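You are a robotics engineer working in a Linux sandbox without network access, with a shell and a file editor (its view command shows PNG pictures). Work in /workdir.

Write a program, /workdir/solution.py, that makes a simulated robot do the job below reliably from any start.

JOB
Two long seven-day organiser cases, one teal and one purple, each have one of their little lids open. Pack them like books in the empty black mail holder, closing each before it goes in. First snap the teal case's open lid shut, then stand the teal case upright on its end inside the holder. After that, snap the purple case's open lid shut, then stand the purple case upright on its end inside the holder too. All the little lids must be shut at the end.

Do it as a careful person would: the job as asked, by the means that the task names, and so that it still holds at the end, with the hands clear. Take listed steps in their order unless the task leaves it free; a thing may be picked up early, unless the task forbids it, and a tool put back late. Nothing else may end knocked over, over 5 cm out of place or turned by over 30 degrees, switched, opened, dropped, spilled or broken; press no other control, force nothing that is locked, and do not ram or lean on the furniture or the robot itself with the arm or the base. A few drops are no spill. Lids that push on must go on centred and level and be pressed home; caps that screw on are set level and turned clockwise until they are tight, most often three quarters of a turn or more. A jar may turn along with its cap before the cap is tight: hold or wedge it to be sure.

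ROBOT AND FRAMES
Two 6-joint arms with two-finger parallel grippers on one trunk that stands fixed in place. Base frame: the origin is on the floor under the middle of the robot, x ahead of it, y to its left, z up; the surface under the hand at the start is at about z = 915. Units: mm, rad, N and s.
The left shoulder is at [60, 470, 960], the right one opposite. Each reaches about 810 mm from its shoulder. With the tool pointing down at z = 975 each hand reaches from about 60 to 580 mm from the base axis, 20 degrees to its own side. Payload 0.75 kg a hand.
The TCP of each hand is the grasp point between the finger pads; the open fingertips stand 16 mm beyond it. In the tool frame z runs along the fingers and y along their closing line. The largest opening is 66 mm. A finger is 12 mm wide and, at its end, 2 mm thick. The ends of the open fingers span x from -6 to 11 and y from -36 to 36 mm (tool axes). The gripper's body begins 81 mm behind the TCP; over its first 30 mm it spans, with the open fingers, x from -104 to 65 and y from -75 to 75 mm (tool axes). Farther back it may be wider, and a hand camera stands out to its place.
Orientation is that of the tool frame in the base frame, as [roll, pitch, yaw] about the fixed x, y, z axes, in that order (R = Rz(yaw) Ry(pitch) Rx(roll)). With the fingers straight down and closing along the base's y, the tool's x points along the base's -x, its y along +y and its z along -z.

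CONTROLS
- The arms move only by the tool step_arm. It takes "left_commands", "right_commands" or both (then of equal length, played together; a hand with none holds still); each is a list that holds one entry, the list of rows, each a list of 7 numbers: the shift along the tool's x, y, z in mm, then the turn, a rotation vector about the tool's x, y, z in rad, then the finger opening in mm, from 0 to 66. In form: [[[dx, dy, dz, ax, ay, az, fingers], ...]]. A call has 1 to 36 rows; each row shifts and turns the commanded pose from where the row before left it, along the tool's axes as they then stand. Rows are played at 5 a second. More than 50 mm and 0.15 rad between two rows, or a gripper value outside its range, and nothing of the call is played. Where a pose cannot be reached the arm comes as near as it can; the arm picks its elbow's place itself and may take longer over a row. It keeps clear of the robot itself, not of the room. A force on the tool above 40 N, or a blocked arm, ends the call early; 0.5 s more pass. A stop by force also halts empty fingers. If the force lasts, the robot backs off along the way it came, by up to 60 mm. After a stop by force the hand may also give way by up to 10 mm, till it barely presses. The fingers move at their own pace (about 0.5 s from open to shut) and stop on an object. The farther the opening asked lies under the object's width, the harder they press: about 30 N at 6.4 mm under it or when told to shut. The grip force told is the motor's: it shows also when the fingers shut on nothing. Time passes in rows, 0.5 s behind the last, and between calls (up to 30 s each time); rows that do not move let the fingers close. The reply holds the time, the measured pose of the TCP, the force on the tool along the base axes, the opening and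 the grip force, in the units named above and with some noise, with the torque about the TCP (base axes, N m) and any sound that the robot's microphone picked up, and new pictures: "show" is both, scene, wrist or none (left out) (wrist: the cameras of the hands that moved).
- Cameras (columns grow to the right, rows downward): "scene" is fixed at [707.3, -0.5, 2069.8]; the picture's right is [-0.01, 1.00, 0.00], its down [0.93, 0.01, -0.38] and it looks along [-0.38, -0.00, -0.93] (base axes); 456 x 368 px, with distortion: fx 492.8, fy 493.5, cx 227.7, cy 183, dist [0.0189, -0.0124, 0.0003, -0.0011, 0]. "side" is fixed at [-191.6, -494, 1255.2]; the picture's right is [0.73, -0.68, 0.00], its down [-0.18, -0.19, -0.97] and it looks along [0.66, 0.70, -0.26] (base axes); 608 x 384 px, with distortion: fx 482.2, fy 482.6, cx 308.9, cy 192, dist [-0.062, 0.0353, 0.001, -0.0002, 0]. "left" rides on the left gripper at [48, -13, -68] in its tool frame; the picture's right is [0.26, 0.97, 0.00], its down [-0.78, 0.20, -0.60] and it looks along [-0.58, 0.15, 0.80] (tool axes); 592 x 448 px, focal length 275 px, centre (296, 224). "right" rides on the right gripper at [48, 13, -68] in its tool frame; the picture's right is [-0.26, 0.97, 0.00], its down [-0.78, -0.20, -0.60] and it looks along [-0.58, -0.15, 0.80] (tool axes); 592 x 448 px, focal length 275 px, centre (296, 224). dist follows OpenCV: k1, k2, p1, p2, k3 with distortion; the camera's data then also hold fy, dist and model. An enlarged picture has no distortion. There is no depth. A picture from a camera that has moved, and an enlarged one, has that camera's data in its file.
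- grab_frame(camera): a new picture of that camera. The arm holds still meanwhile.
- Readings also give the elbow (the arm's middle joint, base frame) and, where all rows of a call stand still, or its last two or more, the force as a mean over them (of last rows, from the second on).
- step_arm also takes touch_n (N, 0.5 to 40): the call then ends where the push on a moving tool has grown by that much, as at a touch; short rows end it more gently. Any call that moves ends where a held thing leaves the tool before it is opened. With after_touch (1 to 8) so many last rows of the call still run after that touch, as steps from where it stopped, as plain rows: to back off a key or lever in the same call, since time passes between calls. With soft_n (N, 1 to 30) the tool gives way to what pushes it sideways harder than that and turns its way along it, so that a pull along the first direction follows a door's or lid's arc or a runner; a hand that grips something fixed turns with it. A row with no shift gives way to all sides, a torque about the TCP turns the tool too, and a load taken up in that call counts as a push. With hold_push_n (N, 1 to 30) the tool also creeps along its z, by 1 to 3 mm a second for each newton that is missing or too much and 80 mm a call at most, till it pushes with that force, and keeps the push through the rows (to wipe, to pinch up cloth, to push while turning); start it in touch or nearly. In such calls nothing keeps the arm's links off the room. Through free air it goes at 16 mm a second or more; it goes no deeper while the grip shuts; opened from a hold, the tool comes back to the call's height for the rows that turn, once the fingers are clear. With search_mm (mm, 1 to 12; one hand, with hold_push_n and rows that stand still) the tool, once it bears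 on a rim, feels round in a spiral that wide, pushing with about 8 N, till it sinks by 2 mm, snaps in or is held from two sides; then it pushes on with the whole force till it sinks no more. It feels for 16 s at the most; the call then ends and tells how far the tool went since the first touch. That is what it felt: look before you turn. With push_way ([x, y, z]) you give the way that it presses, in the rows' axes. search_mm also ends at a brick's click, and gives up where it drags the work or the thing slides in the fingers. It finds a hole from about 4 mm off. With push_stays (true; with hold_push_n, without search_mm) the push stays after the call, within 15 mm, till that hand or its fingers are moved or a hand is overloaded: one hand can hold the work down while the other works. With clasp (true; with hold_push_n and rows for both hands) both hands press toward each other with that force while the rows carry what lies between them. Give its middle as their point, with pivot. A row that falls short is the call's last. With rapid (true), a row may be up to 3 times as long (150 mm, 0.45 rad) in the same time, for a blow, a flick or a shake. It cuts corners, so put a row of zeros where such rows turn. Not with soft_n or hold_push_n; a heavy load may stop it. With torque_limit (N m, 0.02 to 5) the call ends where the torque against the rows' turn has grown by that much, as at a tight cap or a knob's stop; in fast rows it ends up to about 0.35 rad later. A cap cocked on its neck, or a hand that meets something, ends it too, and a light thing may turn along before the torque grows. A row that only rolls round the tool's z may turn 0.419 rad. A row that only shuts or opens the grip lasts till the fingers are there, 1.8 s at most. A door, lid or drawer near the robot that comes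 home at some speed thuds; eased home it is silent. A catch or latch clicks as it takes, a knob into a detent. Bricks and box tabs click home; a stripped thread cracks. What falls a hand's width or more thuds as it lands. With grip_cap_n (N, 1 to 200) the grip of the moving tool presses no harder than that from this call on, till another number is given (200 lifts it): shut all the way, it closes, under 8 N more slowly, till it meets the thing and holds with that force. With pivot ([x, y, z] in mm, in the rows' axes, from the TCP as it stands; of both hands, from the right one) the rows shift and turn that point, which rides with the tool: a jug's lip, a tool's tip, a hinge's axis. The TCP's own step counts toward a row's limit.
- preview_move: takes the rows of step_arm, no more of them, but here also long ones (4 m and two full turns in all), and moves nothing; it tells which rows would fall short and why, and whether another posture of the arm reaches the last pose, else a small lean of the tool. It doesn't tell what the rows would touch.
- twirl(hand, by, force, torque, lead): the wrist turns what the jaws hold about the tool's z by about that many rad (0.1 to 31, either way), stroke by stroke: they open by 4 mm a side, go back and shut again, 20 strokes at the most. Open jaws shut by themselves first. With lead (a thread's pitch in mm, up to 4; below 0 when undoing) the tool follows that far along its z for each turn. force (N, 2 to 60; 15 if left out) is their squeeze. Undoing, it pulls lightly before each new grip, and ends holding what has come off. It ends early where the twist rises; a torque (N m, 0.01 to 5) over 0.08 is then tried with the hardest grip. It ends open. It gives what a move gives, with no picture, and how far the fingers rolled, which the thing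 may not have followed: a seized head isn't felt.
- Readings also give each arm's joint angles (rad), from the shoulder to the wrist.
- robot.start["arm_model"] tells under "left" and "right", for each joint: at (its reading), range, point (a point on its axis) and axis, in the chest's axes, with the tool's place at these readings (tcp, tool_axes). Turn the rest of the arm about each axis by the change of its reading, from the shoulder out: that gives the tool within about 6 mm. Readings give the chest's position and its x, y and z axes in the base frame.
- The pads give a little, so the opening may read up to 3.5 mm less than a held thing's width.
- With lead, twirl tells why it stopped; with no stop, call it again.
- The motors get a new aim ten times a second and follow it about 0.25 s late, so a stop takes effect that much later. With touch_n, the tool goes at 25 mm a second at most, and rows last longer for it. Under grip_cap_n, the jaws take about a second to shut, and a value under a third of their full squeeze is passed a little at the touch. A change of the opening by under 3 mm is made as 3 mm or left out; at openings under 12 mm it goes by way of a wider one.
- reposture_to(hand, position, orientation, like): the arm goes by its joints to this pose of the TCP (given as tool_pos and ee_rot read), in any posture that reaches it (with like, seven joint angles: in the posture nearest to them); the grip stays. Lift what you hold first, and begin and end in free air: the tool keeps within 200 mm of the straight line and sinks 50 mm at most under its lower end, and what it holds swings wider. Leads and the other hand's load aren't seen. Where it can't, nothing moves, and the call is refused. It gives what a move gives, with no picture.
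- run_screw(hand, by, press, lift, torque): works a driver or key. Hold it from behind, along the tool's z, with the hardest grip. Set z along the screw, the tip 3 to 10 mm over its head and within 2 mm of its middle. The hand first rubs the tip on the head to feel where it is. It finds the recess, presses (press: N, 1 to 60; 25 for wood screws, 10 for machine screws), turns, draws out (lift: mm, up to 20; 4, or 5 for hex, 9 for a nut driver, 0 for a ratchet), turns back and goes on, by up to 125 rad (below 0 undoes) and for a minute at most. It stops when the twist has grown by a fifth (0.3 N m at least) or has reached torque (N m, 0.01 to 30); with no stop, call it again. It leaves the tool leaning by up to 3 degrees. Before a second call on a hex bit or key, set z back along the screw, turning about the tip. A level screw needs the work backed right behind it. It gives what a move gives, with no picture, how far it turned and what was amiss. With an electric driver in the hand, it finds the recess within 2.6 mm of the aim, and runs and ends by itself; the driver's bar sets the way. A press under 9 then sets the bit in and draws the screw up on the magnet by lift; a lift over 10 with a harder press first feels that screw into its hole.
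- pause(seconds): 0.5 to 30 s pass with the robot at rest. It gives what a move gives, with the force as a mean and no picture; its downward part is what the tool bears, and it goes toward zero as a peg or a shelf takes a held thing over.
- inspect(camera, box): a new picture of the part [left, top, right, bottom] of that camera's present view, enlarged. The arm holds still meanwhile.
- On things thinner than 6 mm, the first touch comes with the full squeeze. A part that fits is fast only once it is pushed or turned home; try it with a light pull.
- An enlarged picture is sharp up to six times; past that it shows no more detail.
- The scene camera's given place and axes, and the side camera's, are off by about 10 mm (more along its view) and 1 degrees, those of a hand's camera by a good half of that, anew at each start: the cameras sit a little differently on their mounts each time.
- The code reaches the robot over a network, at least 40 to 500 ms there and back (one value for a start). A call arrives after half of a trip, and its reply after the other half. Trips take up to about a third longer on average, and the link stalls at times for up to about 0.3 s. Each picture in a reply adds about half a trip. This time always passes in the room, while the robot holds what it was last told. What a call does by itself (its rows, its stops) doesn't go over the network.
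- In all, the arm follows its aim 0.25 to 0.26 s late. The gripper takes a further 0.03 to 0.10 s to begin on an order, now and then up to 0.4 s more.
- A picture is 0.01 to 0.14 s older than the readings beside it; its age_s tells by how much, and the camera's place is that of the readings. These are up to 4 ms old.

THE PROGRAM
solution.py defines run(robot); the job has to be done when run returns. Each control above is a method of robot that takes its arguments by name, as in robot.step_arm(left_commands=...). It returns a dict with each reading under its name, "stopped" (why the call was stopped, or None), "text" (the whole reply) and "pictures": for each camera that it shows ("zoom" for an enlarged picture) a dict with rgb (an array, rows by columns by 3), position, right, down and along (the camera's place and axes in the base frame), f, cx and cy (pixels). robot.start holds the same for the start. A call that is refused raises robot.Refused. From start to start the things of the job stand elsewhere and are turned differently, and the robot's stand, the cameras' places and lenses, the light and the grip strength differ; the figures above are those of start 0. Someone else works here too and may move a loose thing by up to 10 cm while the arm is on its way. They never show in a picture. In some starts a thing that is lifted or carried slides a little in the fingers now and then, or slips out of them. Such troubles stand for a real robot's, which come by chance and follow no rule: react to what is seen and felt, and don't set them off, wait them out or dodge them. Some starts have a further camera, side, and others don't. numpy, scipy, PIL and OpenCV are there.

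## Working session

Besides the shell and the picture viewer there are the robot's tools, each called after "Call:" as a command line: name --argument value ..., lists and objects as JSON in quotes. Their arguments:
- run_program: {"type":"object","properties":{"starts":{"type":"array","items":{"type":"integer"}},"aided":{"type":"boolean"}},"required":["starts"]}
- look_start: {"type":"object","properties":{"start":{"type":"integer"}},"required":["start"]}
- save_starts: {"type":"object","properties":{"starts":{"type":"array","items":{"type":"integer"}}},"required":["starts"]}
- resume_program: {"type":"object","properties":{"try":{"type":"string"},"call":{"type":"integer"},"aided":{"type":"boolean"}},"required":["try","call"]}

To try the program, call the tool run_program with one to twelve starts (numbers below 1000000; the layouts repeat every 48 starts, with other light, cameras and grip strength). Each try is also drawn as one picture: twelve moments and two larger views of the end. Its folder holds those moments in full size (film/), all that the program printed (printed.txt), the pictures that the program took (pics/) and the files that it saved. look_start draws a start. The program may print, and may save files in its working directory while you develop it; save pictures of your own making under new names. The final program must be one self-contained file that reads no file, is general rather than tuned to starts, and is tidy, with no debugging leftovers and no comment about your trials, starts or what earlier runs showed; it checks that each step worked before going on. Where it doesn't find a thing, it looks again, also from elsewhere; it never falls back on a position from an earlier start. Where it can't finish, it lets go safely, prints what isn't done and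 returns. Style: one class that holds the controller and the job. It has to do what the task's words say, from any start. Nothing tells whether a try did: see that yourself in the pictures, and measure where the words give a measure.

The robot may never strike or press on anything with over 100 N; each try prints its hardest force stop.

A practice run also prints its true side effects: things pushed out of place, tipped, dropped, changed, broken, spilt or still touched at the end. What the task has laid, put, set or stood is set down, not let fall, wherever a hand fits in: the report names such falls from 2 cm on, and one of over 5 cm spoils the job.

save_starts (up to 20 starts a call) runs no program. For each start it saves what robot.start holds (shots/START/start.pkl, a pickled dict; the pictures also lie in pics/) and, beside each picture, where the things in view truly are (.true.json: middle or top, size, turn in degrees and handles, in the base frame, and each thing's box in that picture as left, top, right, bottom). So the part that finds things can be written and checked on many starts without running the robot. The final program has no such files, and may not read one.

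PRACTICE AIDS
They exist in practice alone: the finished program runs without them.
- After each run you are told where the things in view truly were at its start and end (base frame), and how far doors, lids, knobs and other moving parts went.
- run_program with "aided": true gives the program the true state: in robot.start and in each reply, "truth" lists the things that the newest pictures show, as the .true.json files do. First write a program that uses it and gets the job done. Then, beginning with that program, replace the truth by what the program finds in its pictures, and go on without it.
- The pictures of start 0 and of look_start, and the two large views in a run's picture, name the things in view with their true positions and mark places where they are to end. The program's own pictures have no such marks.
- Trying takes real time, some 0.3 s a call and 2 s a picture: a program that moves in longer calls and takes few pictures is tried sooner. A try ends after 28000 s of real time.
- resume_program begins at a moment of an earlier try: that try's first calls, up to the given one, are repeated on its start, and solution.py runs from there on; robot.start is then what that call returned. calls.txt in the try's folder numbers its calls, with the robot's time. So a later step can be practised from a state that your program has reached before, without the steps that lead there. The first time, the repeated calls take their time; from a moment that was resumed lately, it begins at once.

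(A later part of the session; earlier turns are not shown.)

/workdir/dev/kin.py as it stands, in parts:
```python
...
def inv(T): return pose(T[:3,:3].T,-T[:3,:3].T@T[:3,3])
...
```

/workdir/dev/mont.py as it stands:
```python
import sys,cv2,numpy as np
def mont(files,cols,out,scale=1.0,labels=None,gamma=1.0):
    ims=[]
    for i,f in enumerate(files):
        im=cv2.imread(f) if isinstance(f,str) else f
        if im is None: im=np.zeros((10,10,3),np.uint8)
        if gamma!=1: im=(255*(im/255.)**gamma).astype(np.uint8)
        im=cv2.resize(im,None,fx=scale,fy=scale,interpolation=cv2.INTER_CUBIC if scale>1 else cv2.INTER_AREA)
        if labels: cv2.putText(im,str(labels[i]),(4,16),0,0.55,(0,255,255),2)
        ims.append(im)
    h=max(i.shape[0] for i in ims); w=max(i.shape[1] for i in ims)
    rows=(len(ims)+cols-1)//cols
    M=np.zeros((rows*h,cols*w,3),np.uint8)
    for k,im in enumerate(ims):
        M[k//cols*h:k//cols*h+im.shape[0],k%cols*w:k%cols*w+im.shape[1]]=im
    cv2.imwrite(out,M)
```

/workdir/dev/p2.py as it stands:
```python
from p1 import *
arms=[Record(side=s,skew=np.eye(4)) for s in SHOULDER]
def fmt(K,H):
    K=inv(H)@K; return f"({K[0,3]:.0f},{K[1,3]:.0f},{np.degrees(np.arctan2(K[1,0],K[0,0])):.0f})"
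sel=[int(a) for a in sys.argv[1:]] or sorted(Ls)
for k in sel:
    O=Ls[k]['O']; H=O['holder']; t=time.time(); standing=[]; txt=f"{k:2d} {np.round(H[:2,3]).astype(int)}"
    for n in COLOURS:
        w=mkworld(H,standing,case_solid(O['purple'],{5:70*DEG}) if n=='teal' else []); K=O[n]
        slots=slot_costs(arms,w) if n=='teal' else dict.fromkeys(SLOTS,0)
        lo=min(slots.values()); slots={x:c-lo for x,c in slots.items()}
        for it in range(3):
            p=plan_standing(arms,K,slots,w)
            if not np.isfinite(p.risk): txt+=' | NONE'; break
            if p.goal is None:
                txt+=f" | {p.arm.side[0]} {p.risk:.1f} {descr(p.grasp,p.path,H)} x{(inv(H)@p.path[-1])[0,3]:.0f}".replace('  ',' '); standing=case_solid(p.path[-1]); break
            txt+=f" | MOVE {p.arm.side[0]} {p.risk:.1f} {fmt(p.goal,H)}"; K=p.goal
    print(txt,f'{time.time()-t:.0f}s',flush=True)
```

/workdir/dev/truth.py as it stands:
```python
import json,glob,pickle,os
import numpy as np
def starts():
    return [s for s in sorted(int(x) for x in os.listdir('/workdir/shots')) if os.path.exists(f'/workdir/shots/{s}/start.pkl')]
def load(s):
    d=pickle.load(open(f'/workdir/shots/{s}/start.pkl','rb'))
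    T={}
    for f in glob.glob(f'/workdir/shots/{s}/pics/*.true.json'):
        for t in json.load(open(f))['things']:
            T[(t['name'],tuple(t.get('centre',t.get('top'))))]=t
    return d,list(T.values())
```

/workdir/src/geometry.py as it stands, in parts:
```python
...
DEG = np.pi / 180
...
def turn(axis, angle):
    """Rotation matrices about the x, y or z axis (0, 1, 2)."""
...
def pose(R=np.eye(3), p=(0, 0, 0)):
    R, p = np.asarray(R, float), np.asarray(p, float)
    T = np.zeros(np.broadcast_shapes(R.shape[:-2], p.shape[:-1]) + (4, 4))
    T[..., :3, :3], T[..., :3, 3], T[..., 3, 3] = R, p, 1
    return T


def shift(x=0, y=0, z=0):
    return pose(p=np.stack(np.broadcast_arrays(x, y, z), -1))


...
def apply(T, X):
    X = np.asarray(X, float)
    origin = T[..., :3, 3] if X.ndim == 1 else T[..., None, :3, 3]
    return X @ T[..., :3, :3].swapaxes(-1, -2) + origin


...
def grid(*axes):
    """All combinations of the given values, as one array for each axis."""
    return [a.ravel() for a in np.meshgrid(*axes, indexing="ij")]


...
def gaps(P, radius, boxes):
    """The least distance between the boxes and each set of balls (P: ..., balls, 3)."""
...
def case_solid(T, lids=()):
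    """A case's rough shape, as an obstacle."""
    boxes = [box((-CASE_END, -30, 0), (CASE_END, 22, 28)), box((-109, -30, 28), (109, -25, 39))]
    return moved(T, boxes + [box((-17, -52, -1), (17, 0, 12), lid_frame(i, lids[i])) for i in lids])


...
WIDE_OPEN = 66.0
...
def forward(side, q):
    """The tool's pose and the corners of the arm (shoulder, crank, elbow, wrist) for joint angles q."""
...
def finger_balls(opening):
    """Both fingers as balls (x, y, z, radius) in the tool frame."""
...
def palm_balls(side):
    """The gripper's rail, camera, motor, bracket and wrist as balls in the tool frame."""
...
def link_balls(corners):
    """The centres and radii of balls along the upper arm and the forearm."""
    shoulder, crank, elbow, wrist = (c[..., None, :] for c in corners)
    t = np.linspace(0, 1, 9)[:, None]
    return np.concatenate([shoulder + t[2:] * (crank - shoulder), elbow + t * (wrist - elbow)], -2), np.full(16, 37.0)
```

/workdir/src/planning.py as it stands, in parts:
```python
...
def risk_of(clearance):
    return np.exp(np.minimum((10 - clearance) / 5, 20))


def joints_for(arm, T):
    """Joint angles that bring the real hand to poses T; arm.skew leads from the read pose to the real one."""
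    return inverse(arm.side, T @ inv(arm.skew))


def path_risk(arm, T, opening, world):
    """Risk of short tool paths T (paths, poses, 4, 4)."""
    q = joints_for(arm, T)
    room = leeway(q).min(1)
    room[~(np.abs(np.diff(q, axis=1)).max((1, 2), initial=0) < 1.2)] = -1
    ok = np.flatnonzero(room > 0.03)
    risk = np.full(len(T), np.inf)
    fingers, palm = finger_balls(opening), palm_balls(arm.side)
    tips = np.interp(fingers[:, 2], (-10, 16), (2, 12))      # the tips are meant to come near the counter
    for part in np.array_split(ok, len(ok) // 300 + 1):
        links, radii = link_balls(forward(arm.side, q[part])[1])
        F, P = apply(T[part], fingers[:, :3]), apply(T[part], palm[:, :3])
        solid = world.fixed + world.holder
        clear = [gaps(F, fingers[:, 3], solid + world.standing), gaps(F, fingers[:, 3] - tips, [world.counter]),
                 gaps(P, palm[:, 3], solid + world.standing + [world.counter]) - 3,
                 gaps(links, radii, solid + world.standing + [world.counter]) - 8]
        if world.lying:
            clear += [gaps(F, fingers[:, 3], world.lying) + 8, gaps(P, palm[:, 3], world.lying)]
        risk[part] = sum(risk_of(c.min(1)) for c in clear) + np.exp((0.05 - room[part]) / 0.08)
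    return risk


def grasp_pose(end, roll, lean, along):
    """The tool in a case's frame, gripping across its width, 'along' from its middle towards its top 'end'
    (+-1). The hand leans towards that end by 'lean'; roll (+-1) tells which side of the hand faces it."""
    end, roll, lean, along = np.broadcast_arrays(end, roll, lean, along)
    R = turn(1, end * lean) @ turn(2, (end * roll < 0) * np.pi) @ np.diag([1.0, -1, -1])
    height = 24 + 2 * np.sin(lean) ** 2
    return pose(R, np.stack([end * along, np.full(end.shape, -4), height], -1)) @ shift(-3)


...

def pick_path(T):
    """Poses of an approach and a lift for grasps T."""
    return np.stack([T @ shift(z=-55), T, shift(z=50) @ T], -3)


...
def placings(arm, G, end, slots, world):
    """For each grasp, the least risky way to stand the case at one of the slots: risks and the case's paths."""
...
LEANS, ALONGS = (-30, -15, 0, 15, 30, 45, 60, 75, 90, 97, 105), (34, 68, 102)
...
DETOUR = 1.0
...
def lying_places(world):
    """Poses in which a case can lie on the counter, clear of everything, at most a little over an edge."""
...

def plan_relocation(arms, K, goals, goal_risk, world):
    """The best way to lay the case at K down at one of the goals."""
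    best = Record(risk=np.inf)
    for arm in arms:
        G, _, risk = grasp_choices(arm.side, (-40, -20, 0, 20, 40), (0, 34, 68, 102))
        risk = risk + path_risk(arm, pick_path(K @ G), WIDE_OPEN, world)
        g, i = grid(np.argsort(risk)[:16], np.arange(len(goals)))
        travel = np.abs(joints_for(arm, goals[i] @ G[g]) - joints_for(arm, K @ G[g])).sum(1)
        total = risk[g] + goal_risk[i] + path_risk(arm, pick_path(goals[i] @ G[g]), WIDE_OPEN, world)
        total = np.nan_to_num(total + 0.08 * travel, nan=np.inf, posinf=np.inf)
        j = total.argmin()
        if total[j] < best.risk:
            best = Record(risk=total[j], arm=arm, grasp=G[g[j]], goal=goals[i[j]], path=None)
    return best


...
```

```bash
cd /workdir/dev; cat >> p1.py <<'EOF'
def explain(arm,T,opening,w):
    fingers,palm=finger_balls(opening),palm_balls(arm.side); q=joints_for(arm,T); links,radii=link_balls(forward(arm.side,q)[1])
    F,P=apply(T,fingers[:,:3]),apply(T,palm[:,:3]); out=[]
    names=dict(zip('fridge cabinet tubes jars table pole'.split(),[[b] for b in w.fixed])); names.update(pocket=w.holder[:1],plate=w.holder[1:],standing=w.standing,lying=w.lying,counter=[w.counter])
    for pn,(X,r) in dict(F=(F,fingers[:,3]),P=(P,palm[:,3]),L=(links,radii)).items():
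        for n,b in names.items():
            if b:
                g=gaps(X,r,b)
                if g.min()<22: out.append(f'{pn}-{n}[{g.argmin()}]{g.min():.0f}')
    m=np.minimum(q-JOINT_MIN,JOINT_MAX-q); i,j=np.unravel_index(np.nanargmin(m),m.shape)
    return ' '.join(out)+f' q{j+1}[{i}] {m[i,j]:.2f}'
EOF
cd ../src; python - <<'EOF'
s=open('planning.py').read()
s=s.replace("(-40, -20, 0, 20, 40), (0, 34, 68, 102)","(-30, -15, 0, 15, 30, 45), (0, 34, 68, 102)")
open('planning.py','w').write(s)
s=open('../dev/p2.py').read()
s=s.replace("            if p.goal is None:\n","""            if V:
                txt+='\\n      pick: '+explain(p.arm,pick_path(K@p.grasp),66,w)+'\\n      put: '+(explain(p.arm,p.path@p.grasp,64,w) if p.goal is None else explain(p.arm,pick_path(p.goal@p.grasp),66,w))+'\\n   '
            if p.goal is None:
""").replace("sel=[int(a) for a in sys.argv[1:]]","V='v' in sys.argv; sel=[int(a) for a in sys.argv[1:] if a!='v']")
open('../dev/p2.py','w').write(s)
EOF
cd ../dev; export OMP_NUM_THREADS=1 OPENBLAS_NUM_THREADS=1; (python p2.py v 1 3 24 27 9 37 > p2a.txt 2>&1 &) ; python p2.py v 2 8 16 17 40 > p2b.txt 2>&1; sleep 10; cat p2a.txt p2b.txt
```

```text
 1 [392 138]
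      pick: F-pocket[1]-32 F-counter[1]8 P-pocket[1]-29 P-plate[0]17 L-plate[1]11 q3[0] 0.40
      put: F-pocket[1]-10 F-counter[1]8 P-pocket[1]-23 L-plate[2]18 q3[0] 0.04
    | MOVE l 9570.2 (-40,-125,15)
      pick: F-counter[1]12 q3[0] 0.28
      put: F-plate[4]13 q3[4] 0.14
    | r 3.9 e-1 r+1 b  0 xg 102 psi  50 tilt -15 x41
      pick: F-counter[1]6 q3[2] 0.32
      put: F-standing[4]18 q3[4] 0.21
    | r 3.2 e-1 r+1 b 30 xg 34 psi  70 tilt -15 x-52 6s
 3 [375  15]
      pick: F-pocket[0]-17 F-counter[1]6 P-pocket[1]-15 q3[2] 0.22
      put: F-lying[1]14 F-counter[1]6 q5[1] 0.56
    | MOVE r 517.8 (-20,-140,-165)
      pick: F-lying[1]15 F-counter[1]6 q6[0] 0.57
      put:  q3[0] 0.57
    | r 0.8 e+1 r-1 b -0 xg 68 psi  90 tilt  0 x54
      pick: F-counter[1]6 q5[0] 0.86
      put: F-standing[3]22 q5[0] 0.64
    | r 0.5 e+1 r+1 b -0 xg 68 psi  90 tilt  0 x-39 8s
24 [322 138]
      pick: F-counter[1]6 P-jars[1]21 L-plate[0]-18 q3[2] 0.10
      put: F-lying[1]15 F-counter[1]6 P-pocket[1]8 L-plate[0]-20 q3[2] 0.20
    | MOVE l 3531.2 (20,-125,-0)
      pick: F-lying[1]8 F-counter[1]8 q5[1] 0.16
      put: F-counter[1]21 q5[1] 0.13
    | MOVE r 5.1 (-40,-125,-0)
      pick: F-lying[1]18 P-pocket[1]21 q3[0] 0.62
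      put: F-plate[4]11 q3[4] 0.34
    | r 2.7 e-1 r+1 b  0 xg 102 psi  60 tilt -15 x38
      pick: F-counter[1]6 q3[0] 0.46
      put: F-plate[4]13 F-standing[5]15 q3[0] 0.33
    | r 1.7 e+1 r+1 b -0 xg 102 psi  70 tilt  0 x-57 8s
27 [375  20]
      pick: F-pocket[0]-6 F-lying[1]4 F-counter[1]6 P-pocket[0]7 q3[2] 0.09
      put: F-counter[1]6 q5[1] 0.54
    | MOVE r 31.3 (-20,-170,-165)
      pick: F-counter[1]6 q5[0] 0.83
      put:  q3[0] 0.62
    | r 0.7 e+1 r+1 b -0 xg 68 psi  90 tilt  0 x54
      pick: F-counter[1]6 q3[0] 0.39
      put: F-pocket[5]17 F-standing[2]22 q5[0] 0.59
    | r 0.7 e-1 r-1 b  0 xg 34 psi  90 tilt -0 x-31 9s
 9 [375  70]
      pick: F-lying[1]21 F-counter[1]6 P-pocket[1]16 P-lying[1]19 q3[2] 0.13
      put: F-lying[1]13 F-counter[1]6 q5[1] 0.80
    | MOVE r 4.2 (-40,-155,-180)
      pick: F-lying[1]16 q5[0] 0.77
      put: F-plate[4]18 q3[0] 0.41
    | r 0.8 e+1 r+1 b -0 xg 102 psi  80 tilt  0 x59
      pick: F-counter[1]6 q5[0] 0.81
      put:  q5[0] 0.50
    | r 0.5 e-1 r+1 b  0 xg 68 psi  90 tilt -0 x-31 10s
37 [375 120]
      pick: F-pocket[1]2 F-counter[1]7 q2[1] 0.64
      put: F-plate[5]4 q6[0] 0.31
    | l 12.0 e-1 r+1 b 75 xg 102 psi -90 tilt -30 x-66
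      pick: F-counter[1]6 q5[0] 0.75
      put: F-plate[3]18 q3[0] 0.25
    | r 1.0 e+1 r+1 b -0 xg 68 psi  80 tilt  0 x59 7s
 2 [251 279]
      pick: F-lying[1]-4 F-counter[1]6 L-plate[1]-1 q5[0] 0.74
      put: F-counter[1]6 q5[0] 0.85
    | MOVE l 52.3 (220,-50,75)
      pick: F-counter[1]11 q5[0] 0.29
      put: F-plate[5]14 q6[0] 0.12
    | l 2.6 e+1 r-1 b 105 xg 102 psi  90 tilt  0 x54
      pick: F-counter[1]5 q3[2] 0.06
      put: F-plate[4]4 q3[4] 0.16
    | r 6.8 e+1 r-1 b 15 xg 102 psi  50 tilt -15 x-53 6s
 8 [216 244]
      pick: F-counter[1]8 q5[0] 0.45
      put: F-counter[1]13 q3[1] 0.42
    | MOVE l 6.4 (260,-50,-90)
      pick: F-counter[1]6 q3[0] 0.26
      put: F-plate[5]19 q5[0] 0.09
    | l 4.6 e-1 r-1 b 90 xg 68 psi  90 tilt 15 x-58
      pick: F-counter[1]6 q3[0] 0.07
      put: F-plate[4]8 F-standing[4]4 q3[0] 0.16
    | r 10.1 e+1 r-1 b -0 xg 102 psi  60 tilt  0 x-55 8s
16 [216 315]
      pick: F-lying[1]16 F-counter[1]5 L-plate[1]12 q5[0] 0.68
      put: F-counter[1]5 q3[1] 0.84
    | MOVE l 8.7 (240,-50,-105)
      pick: F-counter[1]12 P-fridge[1]14 q5[0] 0.23
      put: F-plate[5]14 q5[0] 0.16
    | l 3.5 e-1 r-1 b 105 xg 102 psi  90 tilt -0 x-58
      pick: F-counter[1]6 q3[2] 0.41
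      put: F-counter[1]20 q5[1] 0.55
    | MOVE r 11.2 (-40,-290,-180)
      pick:  q3[0] 0.13
      put: F-plate[4]5 F-standing[4]9 q5[5] 0.19
    | r 9.8 e+1 r-1 b -0 xg 102 psi  20 tilt -15 x-49 8s
17 [286 315]
      pick: F-pocket[1]-3 F-counter[1]8 P-pocket[1]16 q5[0] 0.76
      put: F-counter[1]13 P-fridge[1]21 q5[1] 0.81
    | MOVE l 19.6 (280,-50,-90)
      pick: F-counter[1]20 q5[0] 0.35
      put: F-plate[5]14 q5[0] 0.16
    | l 2.1 e-1 r-1 b 105 xg 102 psi  90 tilt -0 x62
      pick: F-counter[1]8 q5[1] 0.33
      put: F-counter[1]8 q5[1] 0.40
    | MOVE r 11.8 (-20,-215,-0)
      pick: F-counter[1]8 L-plate[2]10 q5[0] 0.34
      put: F-counter[1]13 P-fridge[1]21 q5[1] 0.80
    | MOVE l 9.2 (280,-50,-90)
      pick: F-counter[1]19 q6[0] 0.26
      put: F-plate[5]12 F-standing[5]14 q5[0] 0.18
    | l 2.2 e-1 r+1 b 105 xg 102 psi  90 tilt -0 x-31 8s
40 [216 315]
      pick: F-counter[1]8 q5[0] 0.48
      put: F-counter[1]8 q3[1] 0.65
    | MOVE l 5.9 (160,-35,60)
      pick: F-counter[1]6 P-table[0]19 q5[0] 0.17
      put: F-plate[5]14 q5[0] 0.16
    | l 3.9 e+1 r-1 b 105 xg 102 psi  90 tilt  0 x54
      pick: F-counter[1]6 L-plate[1]16 L-standing[1]18 q5[0] 0.77
      put: F-counter[1]14 q3[1] 0.84
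    | MOVE l 7.1 (260,-50,90)
      pick: F-counter[1]6 q3[1] 0.47
      put: F-plate[5]19 q5[0] 0.03
    | l 3.9 e+1 r-1 b 90 xg 68 psi  90 tilt  0 x-66 9s
```

```bash
cd /workdir/dev; cat > t13.py <<'EOF'
from p1 import *
from truth import load
from mont import mont
ims=[]
for s,cam in((0,'side'),(16,'side'),(8,'side'),(2,'side'),(0,'scene'),(20,'scene')):
    d,T=load(s); p=d['pictures'][cam]; K=np.array([[p['f'],0,p['cx']],[0,p.get('fy',p['f']),p['cy']],[0,0,1]])
    im=cv2.undistort(np.ascontiguousarray(p['rgb'][...,::-1]),K,np.array(p['dist'],float)); im=(255*(im/255.)**.55).astype(np.uint8)
    C=pose(np.c_[p['right'],p['down'],p['along']],p['position']); q=np.delete(d['left_joint angles'],2)
    P,r=link_balls(forward('left',q)[1]); X=apply(inv(C),P); u=X[:,:2]/X[:,2:]*p['f']+K[:2,2]
    c=u.mean(0); S=2.6; M=np.array([[S,0,330-S*c[0]],[0,S,270-S*c[1]]]); im=cv2.warpAffine(im,M,(660,540),flags=cv2.INTER_CUBIC)
    for a,z in zip(u,X[:,2]): cv2.circle(im,tuple((M@[*a,1]).astype(int).tolist()),int(37*p['f']/z*S),(0,255,255),1)
    ims.append(im)
mont(ims,3,'m1.png',.9)
EOF
python t13.py
```

```text
(no output)
```

View /workdir/dev/m1.png

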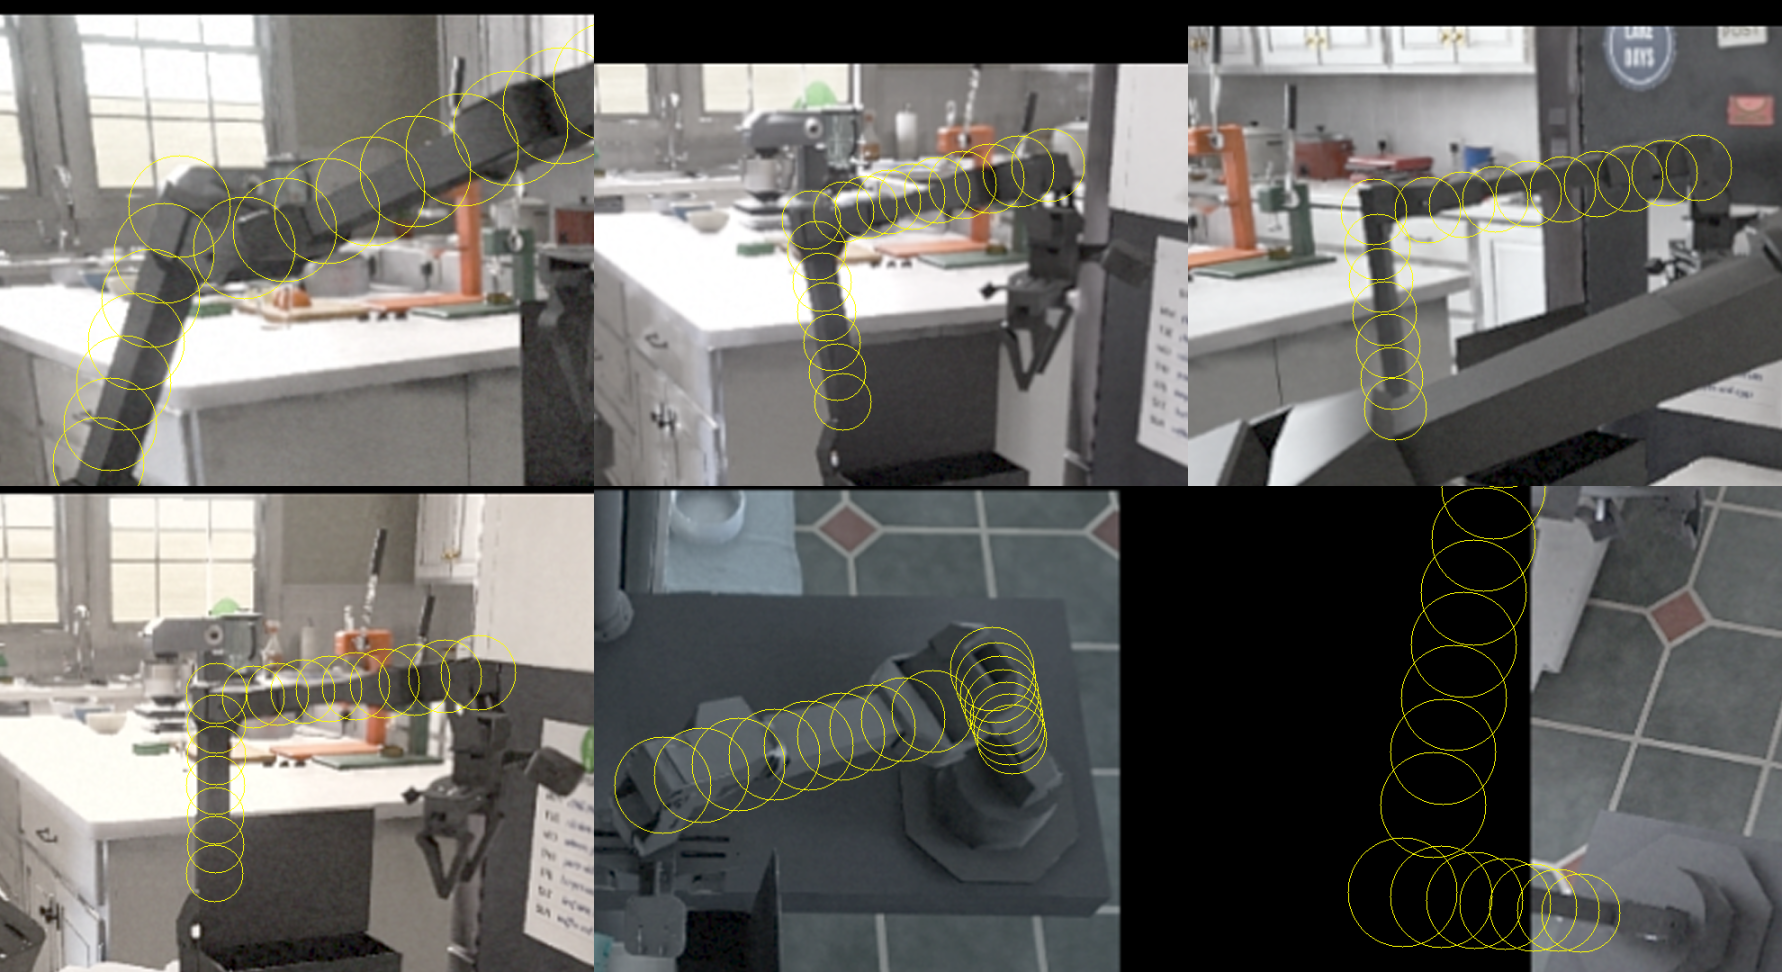

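```bash
cd /workdir/src; python - <<'EOF'
s=open('geometry.py').read()
s=s.replace('''    t = np.linspace(0, 1, 9)[:, None]
    return np.concatenate([shoulder + t[2:] * (crank - shoulder), elbow + t * (wrist - elbow)], -2), np.full(16, 37.0)
''','''    t = np.linspace(0, 1, 13)[:, None]
    centres = np.concatenate([shoulder + t[2::2] * (crank - shoulder), elbow + t * (wrist - elbow)], -2)
    return centres, np.r_[np.full(6, 33.0), np.interp(t[:, 0], (0, 0.25, 0.55, 0.75), (38, 24, 24, 31))]
''')
open('geometry.py','w').write(s)
s=open('planning.py').read()
s=s.replace("[world.counter]) - 8]","[world.counter]) - 5]")
a=s.index("def grasp_pose"); b=s.index("def pick_path")
s=s[:a]+'''def grasp_pose(end, roll, lean, along, cant):
    """The tool in a case's frame, gripping across its width, 'along' from its middle towards its top 'end'
    (+-1). The hand leans towards that end by 'lean' and sideways by 'cant'; roll (+-1) tells which side of
    the hand faces that end."""
    R = turn(0, cant) @ turn(1, end * lean) @ turn(2, (end * roll < 0) * np.pi) @ np.diag([1.0, -1, -1])
    height = 24 + 2 * np.sin(lean) ** 2 + 18 * np.abs(cant)
    return pose(R, np.stack([end * along, np.full(end.shape, -4), height], -1)) @ shift(-3)


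def grasp_choices(side, leans, alongs, cants=(0,)):
    """Grasps whose palm clears the case, their top ends, and what each adds to the risk."""
    end, roll, lean, along, cant = grid((1, -1), (1, -1), np.array(leans) * DEG, alongs, np.array(cants) * DEG)
    G, palm = grasp_pose(end, roll, lean, along, cant), palm_balls(side)
    risk = risk_of(gaps(apply(G, palm[:, :3]), palm[:, 3], case_solid(np.eye(4))))
    ok = (risk < 1) & ((along > 0) | (end > 0))
    return G[ok], end[ok], (risk + 0.1 * (along / 100) ** 2 + 0.1 * np.sin(lean) ** 2 + 4 * np.abs(cant))[ok]


'''+s[b:]
a=s.index("def plan_relocation")
s=s[:a]+'''def pick_table(arm, places, G, world):
    """The risk of each grasp G (columns) on a case at each of the places (rows)."""
    T = (places[:, None] @ G).reshape(-1, 4, 4)
    return path_risk(arm, pick_path(T), WIDE_OPEN, world).reshape(len(places), len(G))


def plan_relocation(arms, starts, goals, goal_risk, world):
    """For a case at each of the starts, the best way to lay it down at one of the goals."""
    plans = [Record(risk=np.inf) for _ in starts]
    for arm in arms:
        G, _, risk = grasp_choices(arm.side, (-30, -15, 0, 15, 30, 45), (0, 34, 68, 102), (0, -15, 15))
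        take = risk + pick_table(arm, starts, G, world)
        useful = np.argsort(take.min(0))[:40]
        G, take = G[useful], take[:, useful]
        leave = goal_risk[:, None] + pick_table(arm, goals, G, world) + DETOUR
        q = joints_for(arm, goals[:, None] @ G)
        for i, K in enumerate(starts):
            total = take[i] + leave + 0.08 * np.nan_to_num(np.abs(q - joints_for(arm, K @ G)).sum(-1))
            goal, g = np.unravel_index(total.argmin(), total.shape)
            if total[goal, g] < plans[i].risk:
                plans[i] = Record(risk=total[goal, g], arm=arm, grasp=G[g], goal=goals[goal], path=None)
    return plans


def plan_standing(arms, K, slots, world):
    """The next step for the case lying at K: either a grasp and a path into the holder, or, where that is
    less risky, a grasp and a goal on the counter from which it can be taken better."""
    best, options = Record(risk=np.inf), []
    for arm in arms:
        G, end, risk = grasp_choices(arm.side, LEANS, ALONGS)
        placing, paths = placings(arm, G, end, slots, world)
        risk = risk + placing
        total = risk + pick_table(arm, K[None], G, world)[0]
        options += [(risk[j], arm, G[j]) for j in np.argsort(risk)[:8] if risk[j] < 20]
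        j = total.argmin()
        if total[j] < best.risk:
            best = Record(risk=total[j], arm=arm, grasp=G[j], goal=None, path=paths[j])
    floor = min([r for r, _, _ in options], default=np.inf) + 0.5
    if best.risk <= floor + DETOUR:
        return best
    places = lying_places(world)
    risk = np.min([r + pick_table(arm, places, G[None], world)[:, 0] for r, arm, G in options], 0)
    top = np.argsort(risk)[:200]
    best = min(best, plan_relocation(arms, K[None], places[top], risk[top], world)[0], key=lambda plan: plan.risk)
    if best.risk <= floor + 5 * DETOUR:
        return best
    stops = places[np.linspace(0, len(places) - 1, 90).astype(int)]
    onward = np.array([plan.risk for plan in plan_relocation(arms, stops, places[top], risk[top], world)])
    return min(best, plan_relocation(arms, K[None], stops, onward, world)[0], key=lambda plan: plan.risk)
'''
open('planning.py','w').write(s)
EOF
cd ../dev; export OMP_NUM_THREADS=1 OPENBLAS_NUM_THREADS=1; (python p2.py 1 2 3 4 5 7 8 9 10 11 12 15 16 17 > p2a.txt 2>&1 &) ; python p2.py 19 23 24 26 27 28 33 34 37 38 39 40 45 > p2b.txt 2>&1; sleep 20; cat p2a.txt p2b.txt
```

```text
 1 [392 138] | MOVE l 2802.1 (200,-110,75) | MOVE l 8.9 (40,-110,15) | MOVE r 5.4 (-40,-125,15) | r 1.9 e-1 r+1 b 30 xg 34 psi  60 tilt -15 x-22 10s
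 2 [251 279] | MOVE l 7.3 (220,-50,-105) | l 2.5 e-1 r-1 b 105 xg 102 psi  90 tilt -0 x62 | r 6.8 e+1 r-1 b 15 xg 102 psi  50 tilt -15 x-53 12s
 3 [375  15] | MOVE r 4.6 (-20,-140,-165) | r 0.8 e+1 r+1 b -0 xg 68 psi  90 tilt  0 x54 | r 0.5 e+1 r+1 b -0 xg 68 psi  90 tilt  0 x-39 9s
 4 [425 170] | r 3.2 e-1 r+1 b 15 xg 34 psi  80 tilt -30 x32 | r 1.8 e+1 r-1 b -0 xg 68 psi  80 tilt  0 x-61 5s
 5 [286 244] | MOVE l 4.0 (280,-50,-90) | l 2.2 e-1 r-1 b 105 xg 102 psi  90 tilt -0 x62 | MOVE r 5.9 (80,-140,-165) | MOVE l 4.1 (280,-50,-90) | l 2.3 e-1 r-1 b 105 xg 102 psi  90 tilt -0 x-58 17s
 7 [475 120] | MOVE r 4.1 (-40,-140,15) | r 2.0 e-1 r+1 b  0 xg 68 psi  70 tilt -15 x68 | r 0.7 e-1 r+1 b  0 xg 68 psi  80 tilt -0 x-28 7s
 8 [216 244] | MOVE l 6.3 (260,-50,-90) | l 4.6 e-1 r-1 b 90 xg 68 psi  90 tilt 15 x-58 | r 10.1 e+1 r-1 b -0 xg 102 psi  60 tilt  0 x-55 14s
 9 [375  70] | MOVE r 4.0 (-40,-155,-180) | r 0.7 e+1 r+1 b 15 xg 102 psi  90 tilt  0 x-39 | r 0.9 e-1 r+1 b  0 xg 68 psi  90 tilt -0 x62 12s
10 [251 209] | MOVE l 5.8 (220,-50,75) | l 3.4 e+1 r+1 b 105 xg 102 psi  90 tilt  0 x54 | r 1.1 e-1 r+1 b 15 xg 68 psi  70 tilt -15 x-25 10s
11 [216 244] | MOVE l 5.9 (-40,-155,-0) | r 2.0 e-1 r-1 b  0 xg 102 psi  70 tilt -15 x-25 | MOVE r 7.9 (60,-155,15) | MOVE l 6.3 (160,-35,60) | l 4.7 e+1 r+1 b 105 xg 102 psi  90 tilt  0 x54 18s
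12 [216 244] | MOVE l 6.6 (160,-35,60) | l 4.3 e+1 r-1 b 97 xg 102 psi 100 tilt 15 x-42 | MOVE r 7.6 (60,-155,15) | MOVE l 6.0 (160,-35,60) | l 4.5 e+1 r+1 b 105 xg 102 psi  90 tilt  0 x54 16s
15 [325  70] | MOVE r 3.8 (140,-155,0) | r 0.7 e-1 r-1 b 15 xg 34 psi  90 tilt -0 x-31 | r 0.7 e+1 r+1 b -0 xg 68 psi  90 tilt  0 x54 10s
16 [216 315] | MOVE l 5.1 (240,-50,-105) | l 3.1 e-1 r-1 b 105 xg 102 psi  90 tilt -0 x62 | MOVE l 7.1 (240,-50,-105) | l 3.1 e-1 r-1 b 105 xg 102 psi  90 tilt -0 x-58 9s
17 [286 315] | MOVE l 6.0 (260,-50,90) | l 2.2 e+1 r-1 b 97 xg 102 psi  90 tilt -15 x54 | MOVE r 5.5 (-40,-155,-0) | MOVE l 4.1 (280,-50,-90) | l 2.0 e-1 r+1 b 105 xg 102 psi  90 tilt -0 x-31 11s
19 [216 244] | MOVE l 6.1 (160,-35,60) | l 4.3 e+1 r-1 b 97 xg 102 psi 100 tilt 15 x-42 | MOVE r 7.7 (60,-155,15) | MOVE l 6.0 (160,-35,60) | l 4.5 e+1 r+1 b 105 xg 102 psi  90 tilt  0 x54 18s
23 [286 244] | MOVE l 5.5 (200,-50,75) | l 2.5 e+1 r-1 b 105 xg 102 psi  90 tilt  0 x54 | r 3.6 e+1 r+1 b 15 xg 102 psi  60 tilt -15 x-55 10s
24 [322 138] | MOVE l 13.8 (180,-50,75) | MOVE l 6.7 (80,-110,15) | r 4.7 e-1 r+1 b 30 xg 68 psi  50 tilt -15 x41 | r 1.7 e+1 r+1 b -0 xg 102 psi  70 tilt  0 x-57 15s
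26 [286 315] | MOVE l 4.4 (260,-50,90) | l 2.2 e+1 r-1 b 97 xg 102 psi  90 tilt -15 x54 | MOVE r 5.6 (-40,-155,-0) | MOVE l 4.1 (280,-50,-90) | l 2.0 e-1 r+1 b 105 xg 102 psi  90 tilt -0 x-31 14s
27 [375  20] | MOVE r 7.5 (-20,-155,-165) | r 0.7 e+1 r+1 b -0 xg 68 psi  90 tilt  0 x54 | r 0.7 e-1 r-1 b  0 xg 34 psi  90 tilt -0 x-31 12s
28 [216 244] | MOVE l 6.7 (240,-50,-105) | l 4.5 e-1 r-1 b 97 xg 102 psi  90 tilt 15 x-58 | MOVE r 10.1 (80,-140,-165) | MOVE l 8.4 (160,-35,60) | l 4.5 e+1 r+1 b 105 xg 102 psi  90 tilt  0 x54 24s
33 [286 244] | MOVE l 4.4 (260,-50,90) | l 2.5 e+1 r-1 b 105 xg 102 psi  90 tilt  0 x54 | MOVE r 3.2 (-40,-275,-0) | r 1.7 e-1 r+1 b  0 xg 102 psi  60 tilt -15 x-22 14s
34 [475 120] | r 3.1 e+1 r+1 b -0 xg 102 psi  80 tilt -30 x26 | r 1.4 e+1 r-1 b -0 xg 68 psi  80 tilt  0 x-61 5s
37 [375 120] | MOVE r 6.3 (-40,-155,0) | r 0.9 e-1 r+1 b  0 xg 102 psi  90 tilt -15 x62 | r 0.7 e+1 r+1 b -0 xg 102 psi  90 tilt  0 x-39 12s
38 [375  20] | r 2.8 e-1 r-1 b 30 xg 102 psi  80 tilt -0 x-28 | r 0.7 e-1 r+1 b  0 xg 68 psi  90 tilt -0 x62 6s
39 [322  67] | r 3.6 e+1 r-1 b 30 xg 34 psi  70 tilt -15 x30 | r 1.3 e+1 r+1 b -0 xg 68 psi  90 tilt  0 x-66 6s
40 [216 315] | MOVE l 5.5 (160,-35,60) | l 3.8 e+1 r-1 b 105 xg 102 psi  90 tilt  0 x-66 | MOVE l 5.1 (240,-50,-105) | l 2.9 e-1 r-1 b 105 xg 102 psi  90 tilt -0 x62 9s
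45 [216 244] | r 3.3 e+1 r+1 b 15 xg 102 psi  70 tilt -15 x-57 | MOVE r 9.4 (-40,-275,-180) | r 8.0 e+1 r+1 b -0 xg 68 psi  70 tilt  0 x-57 12s
```

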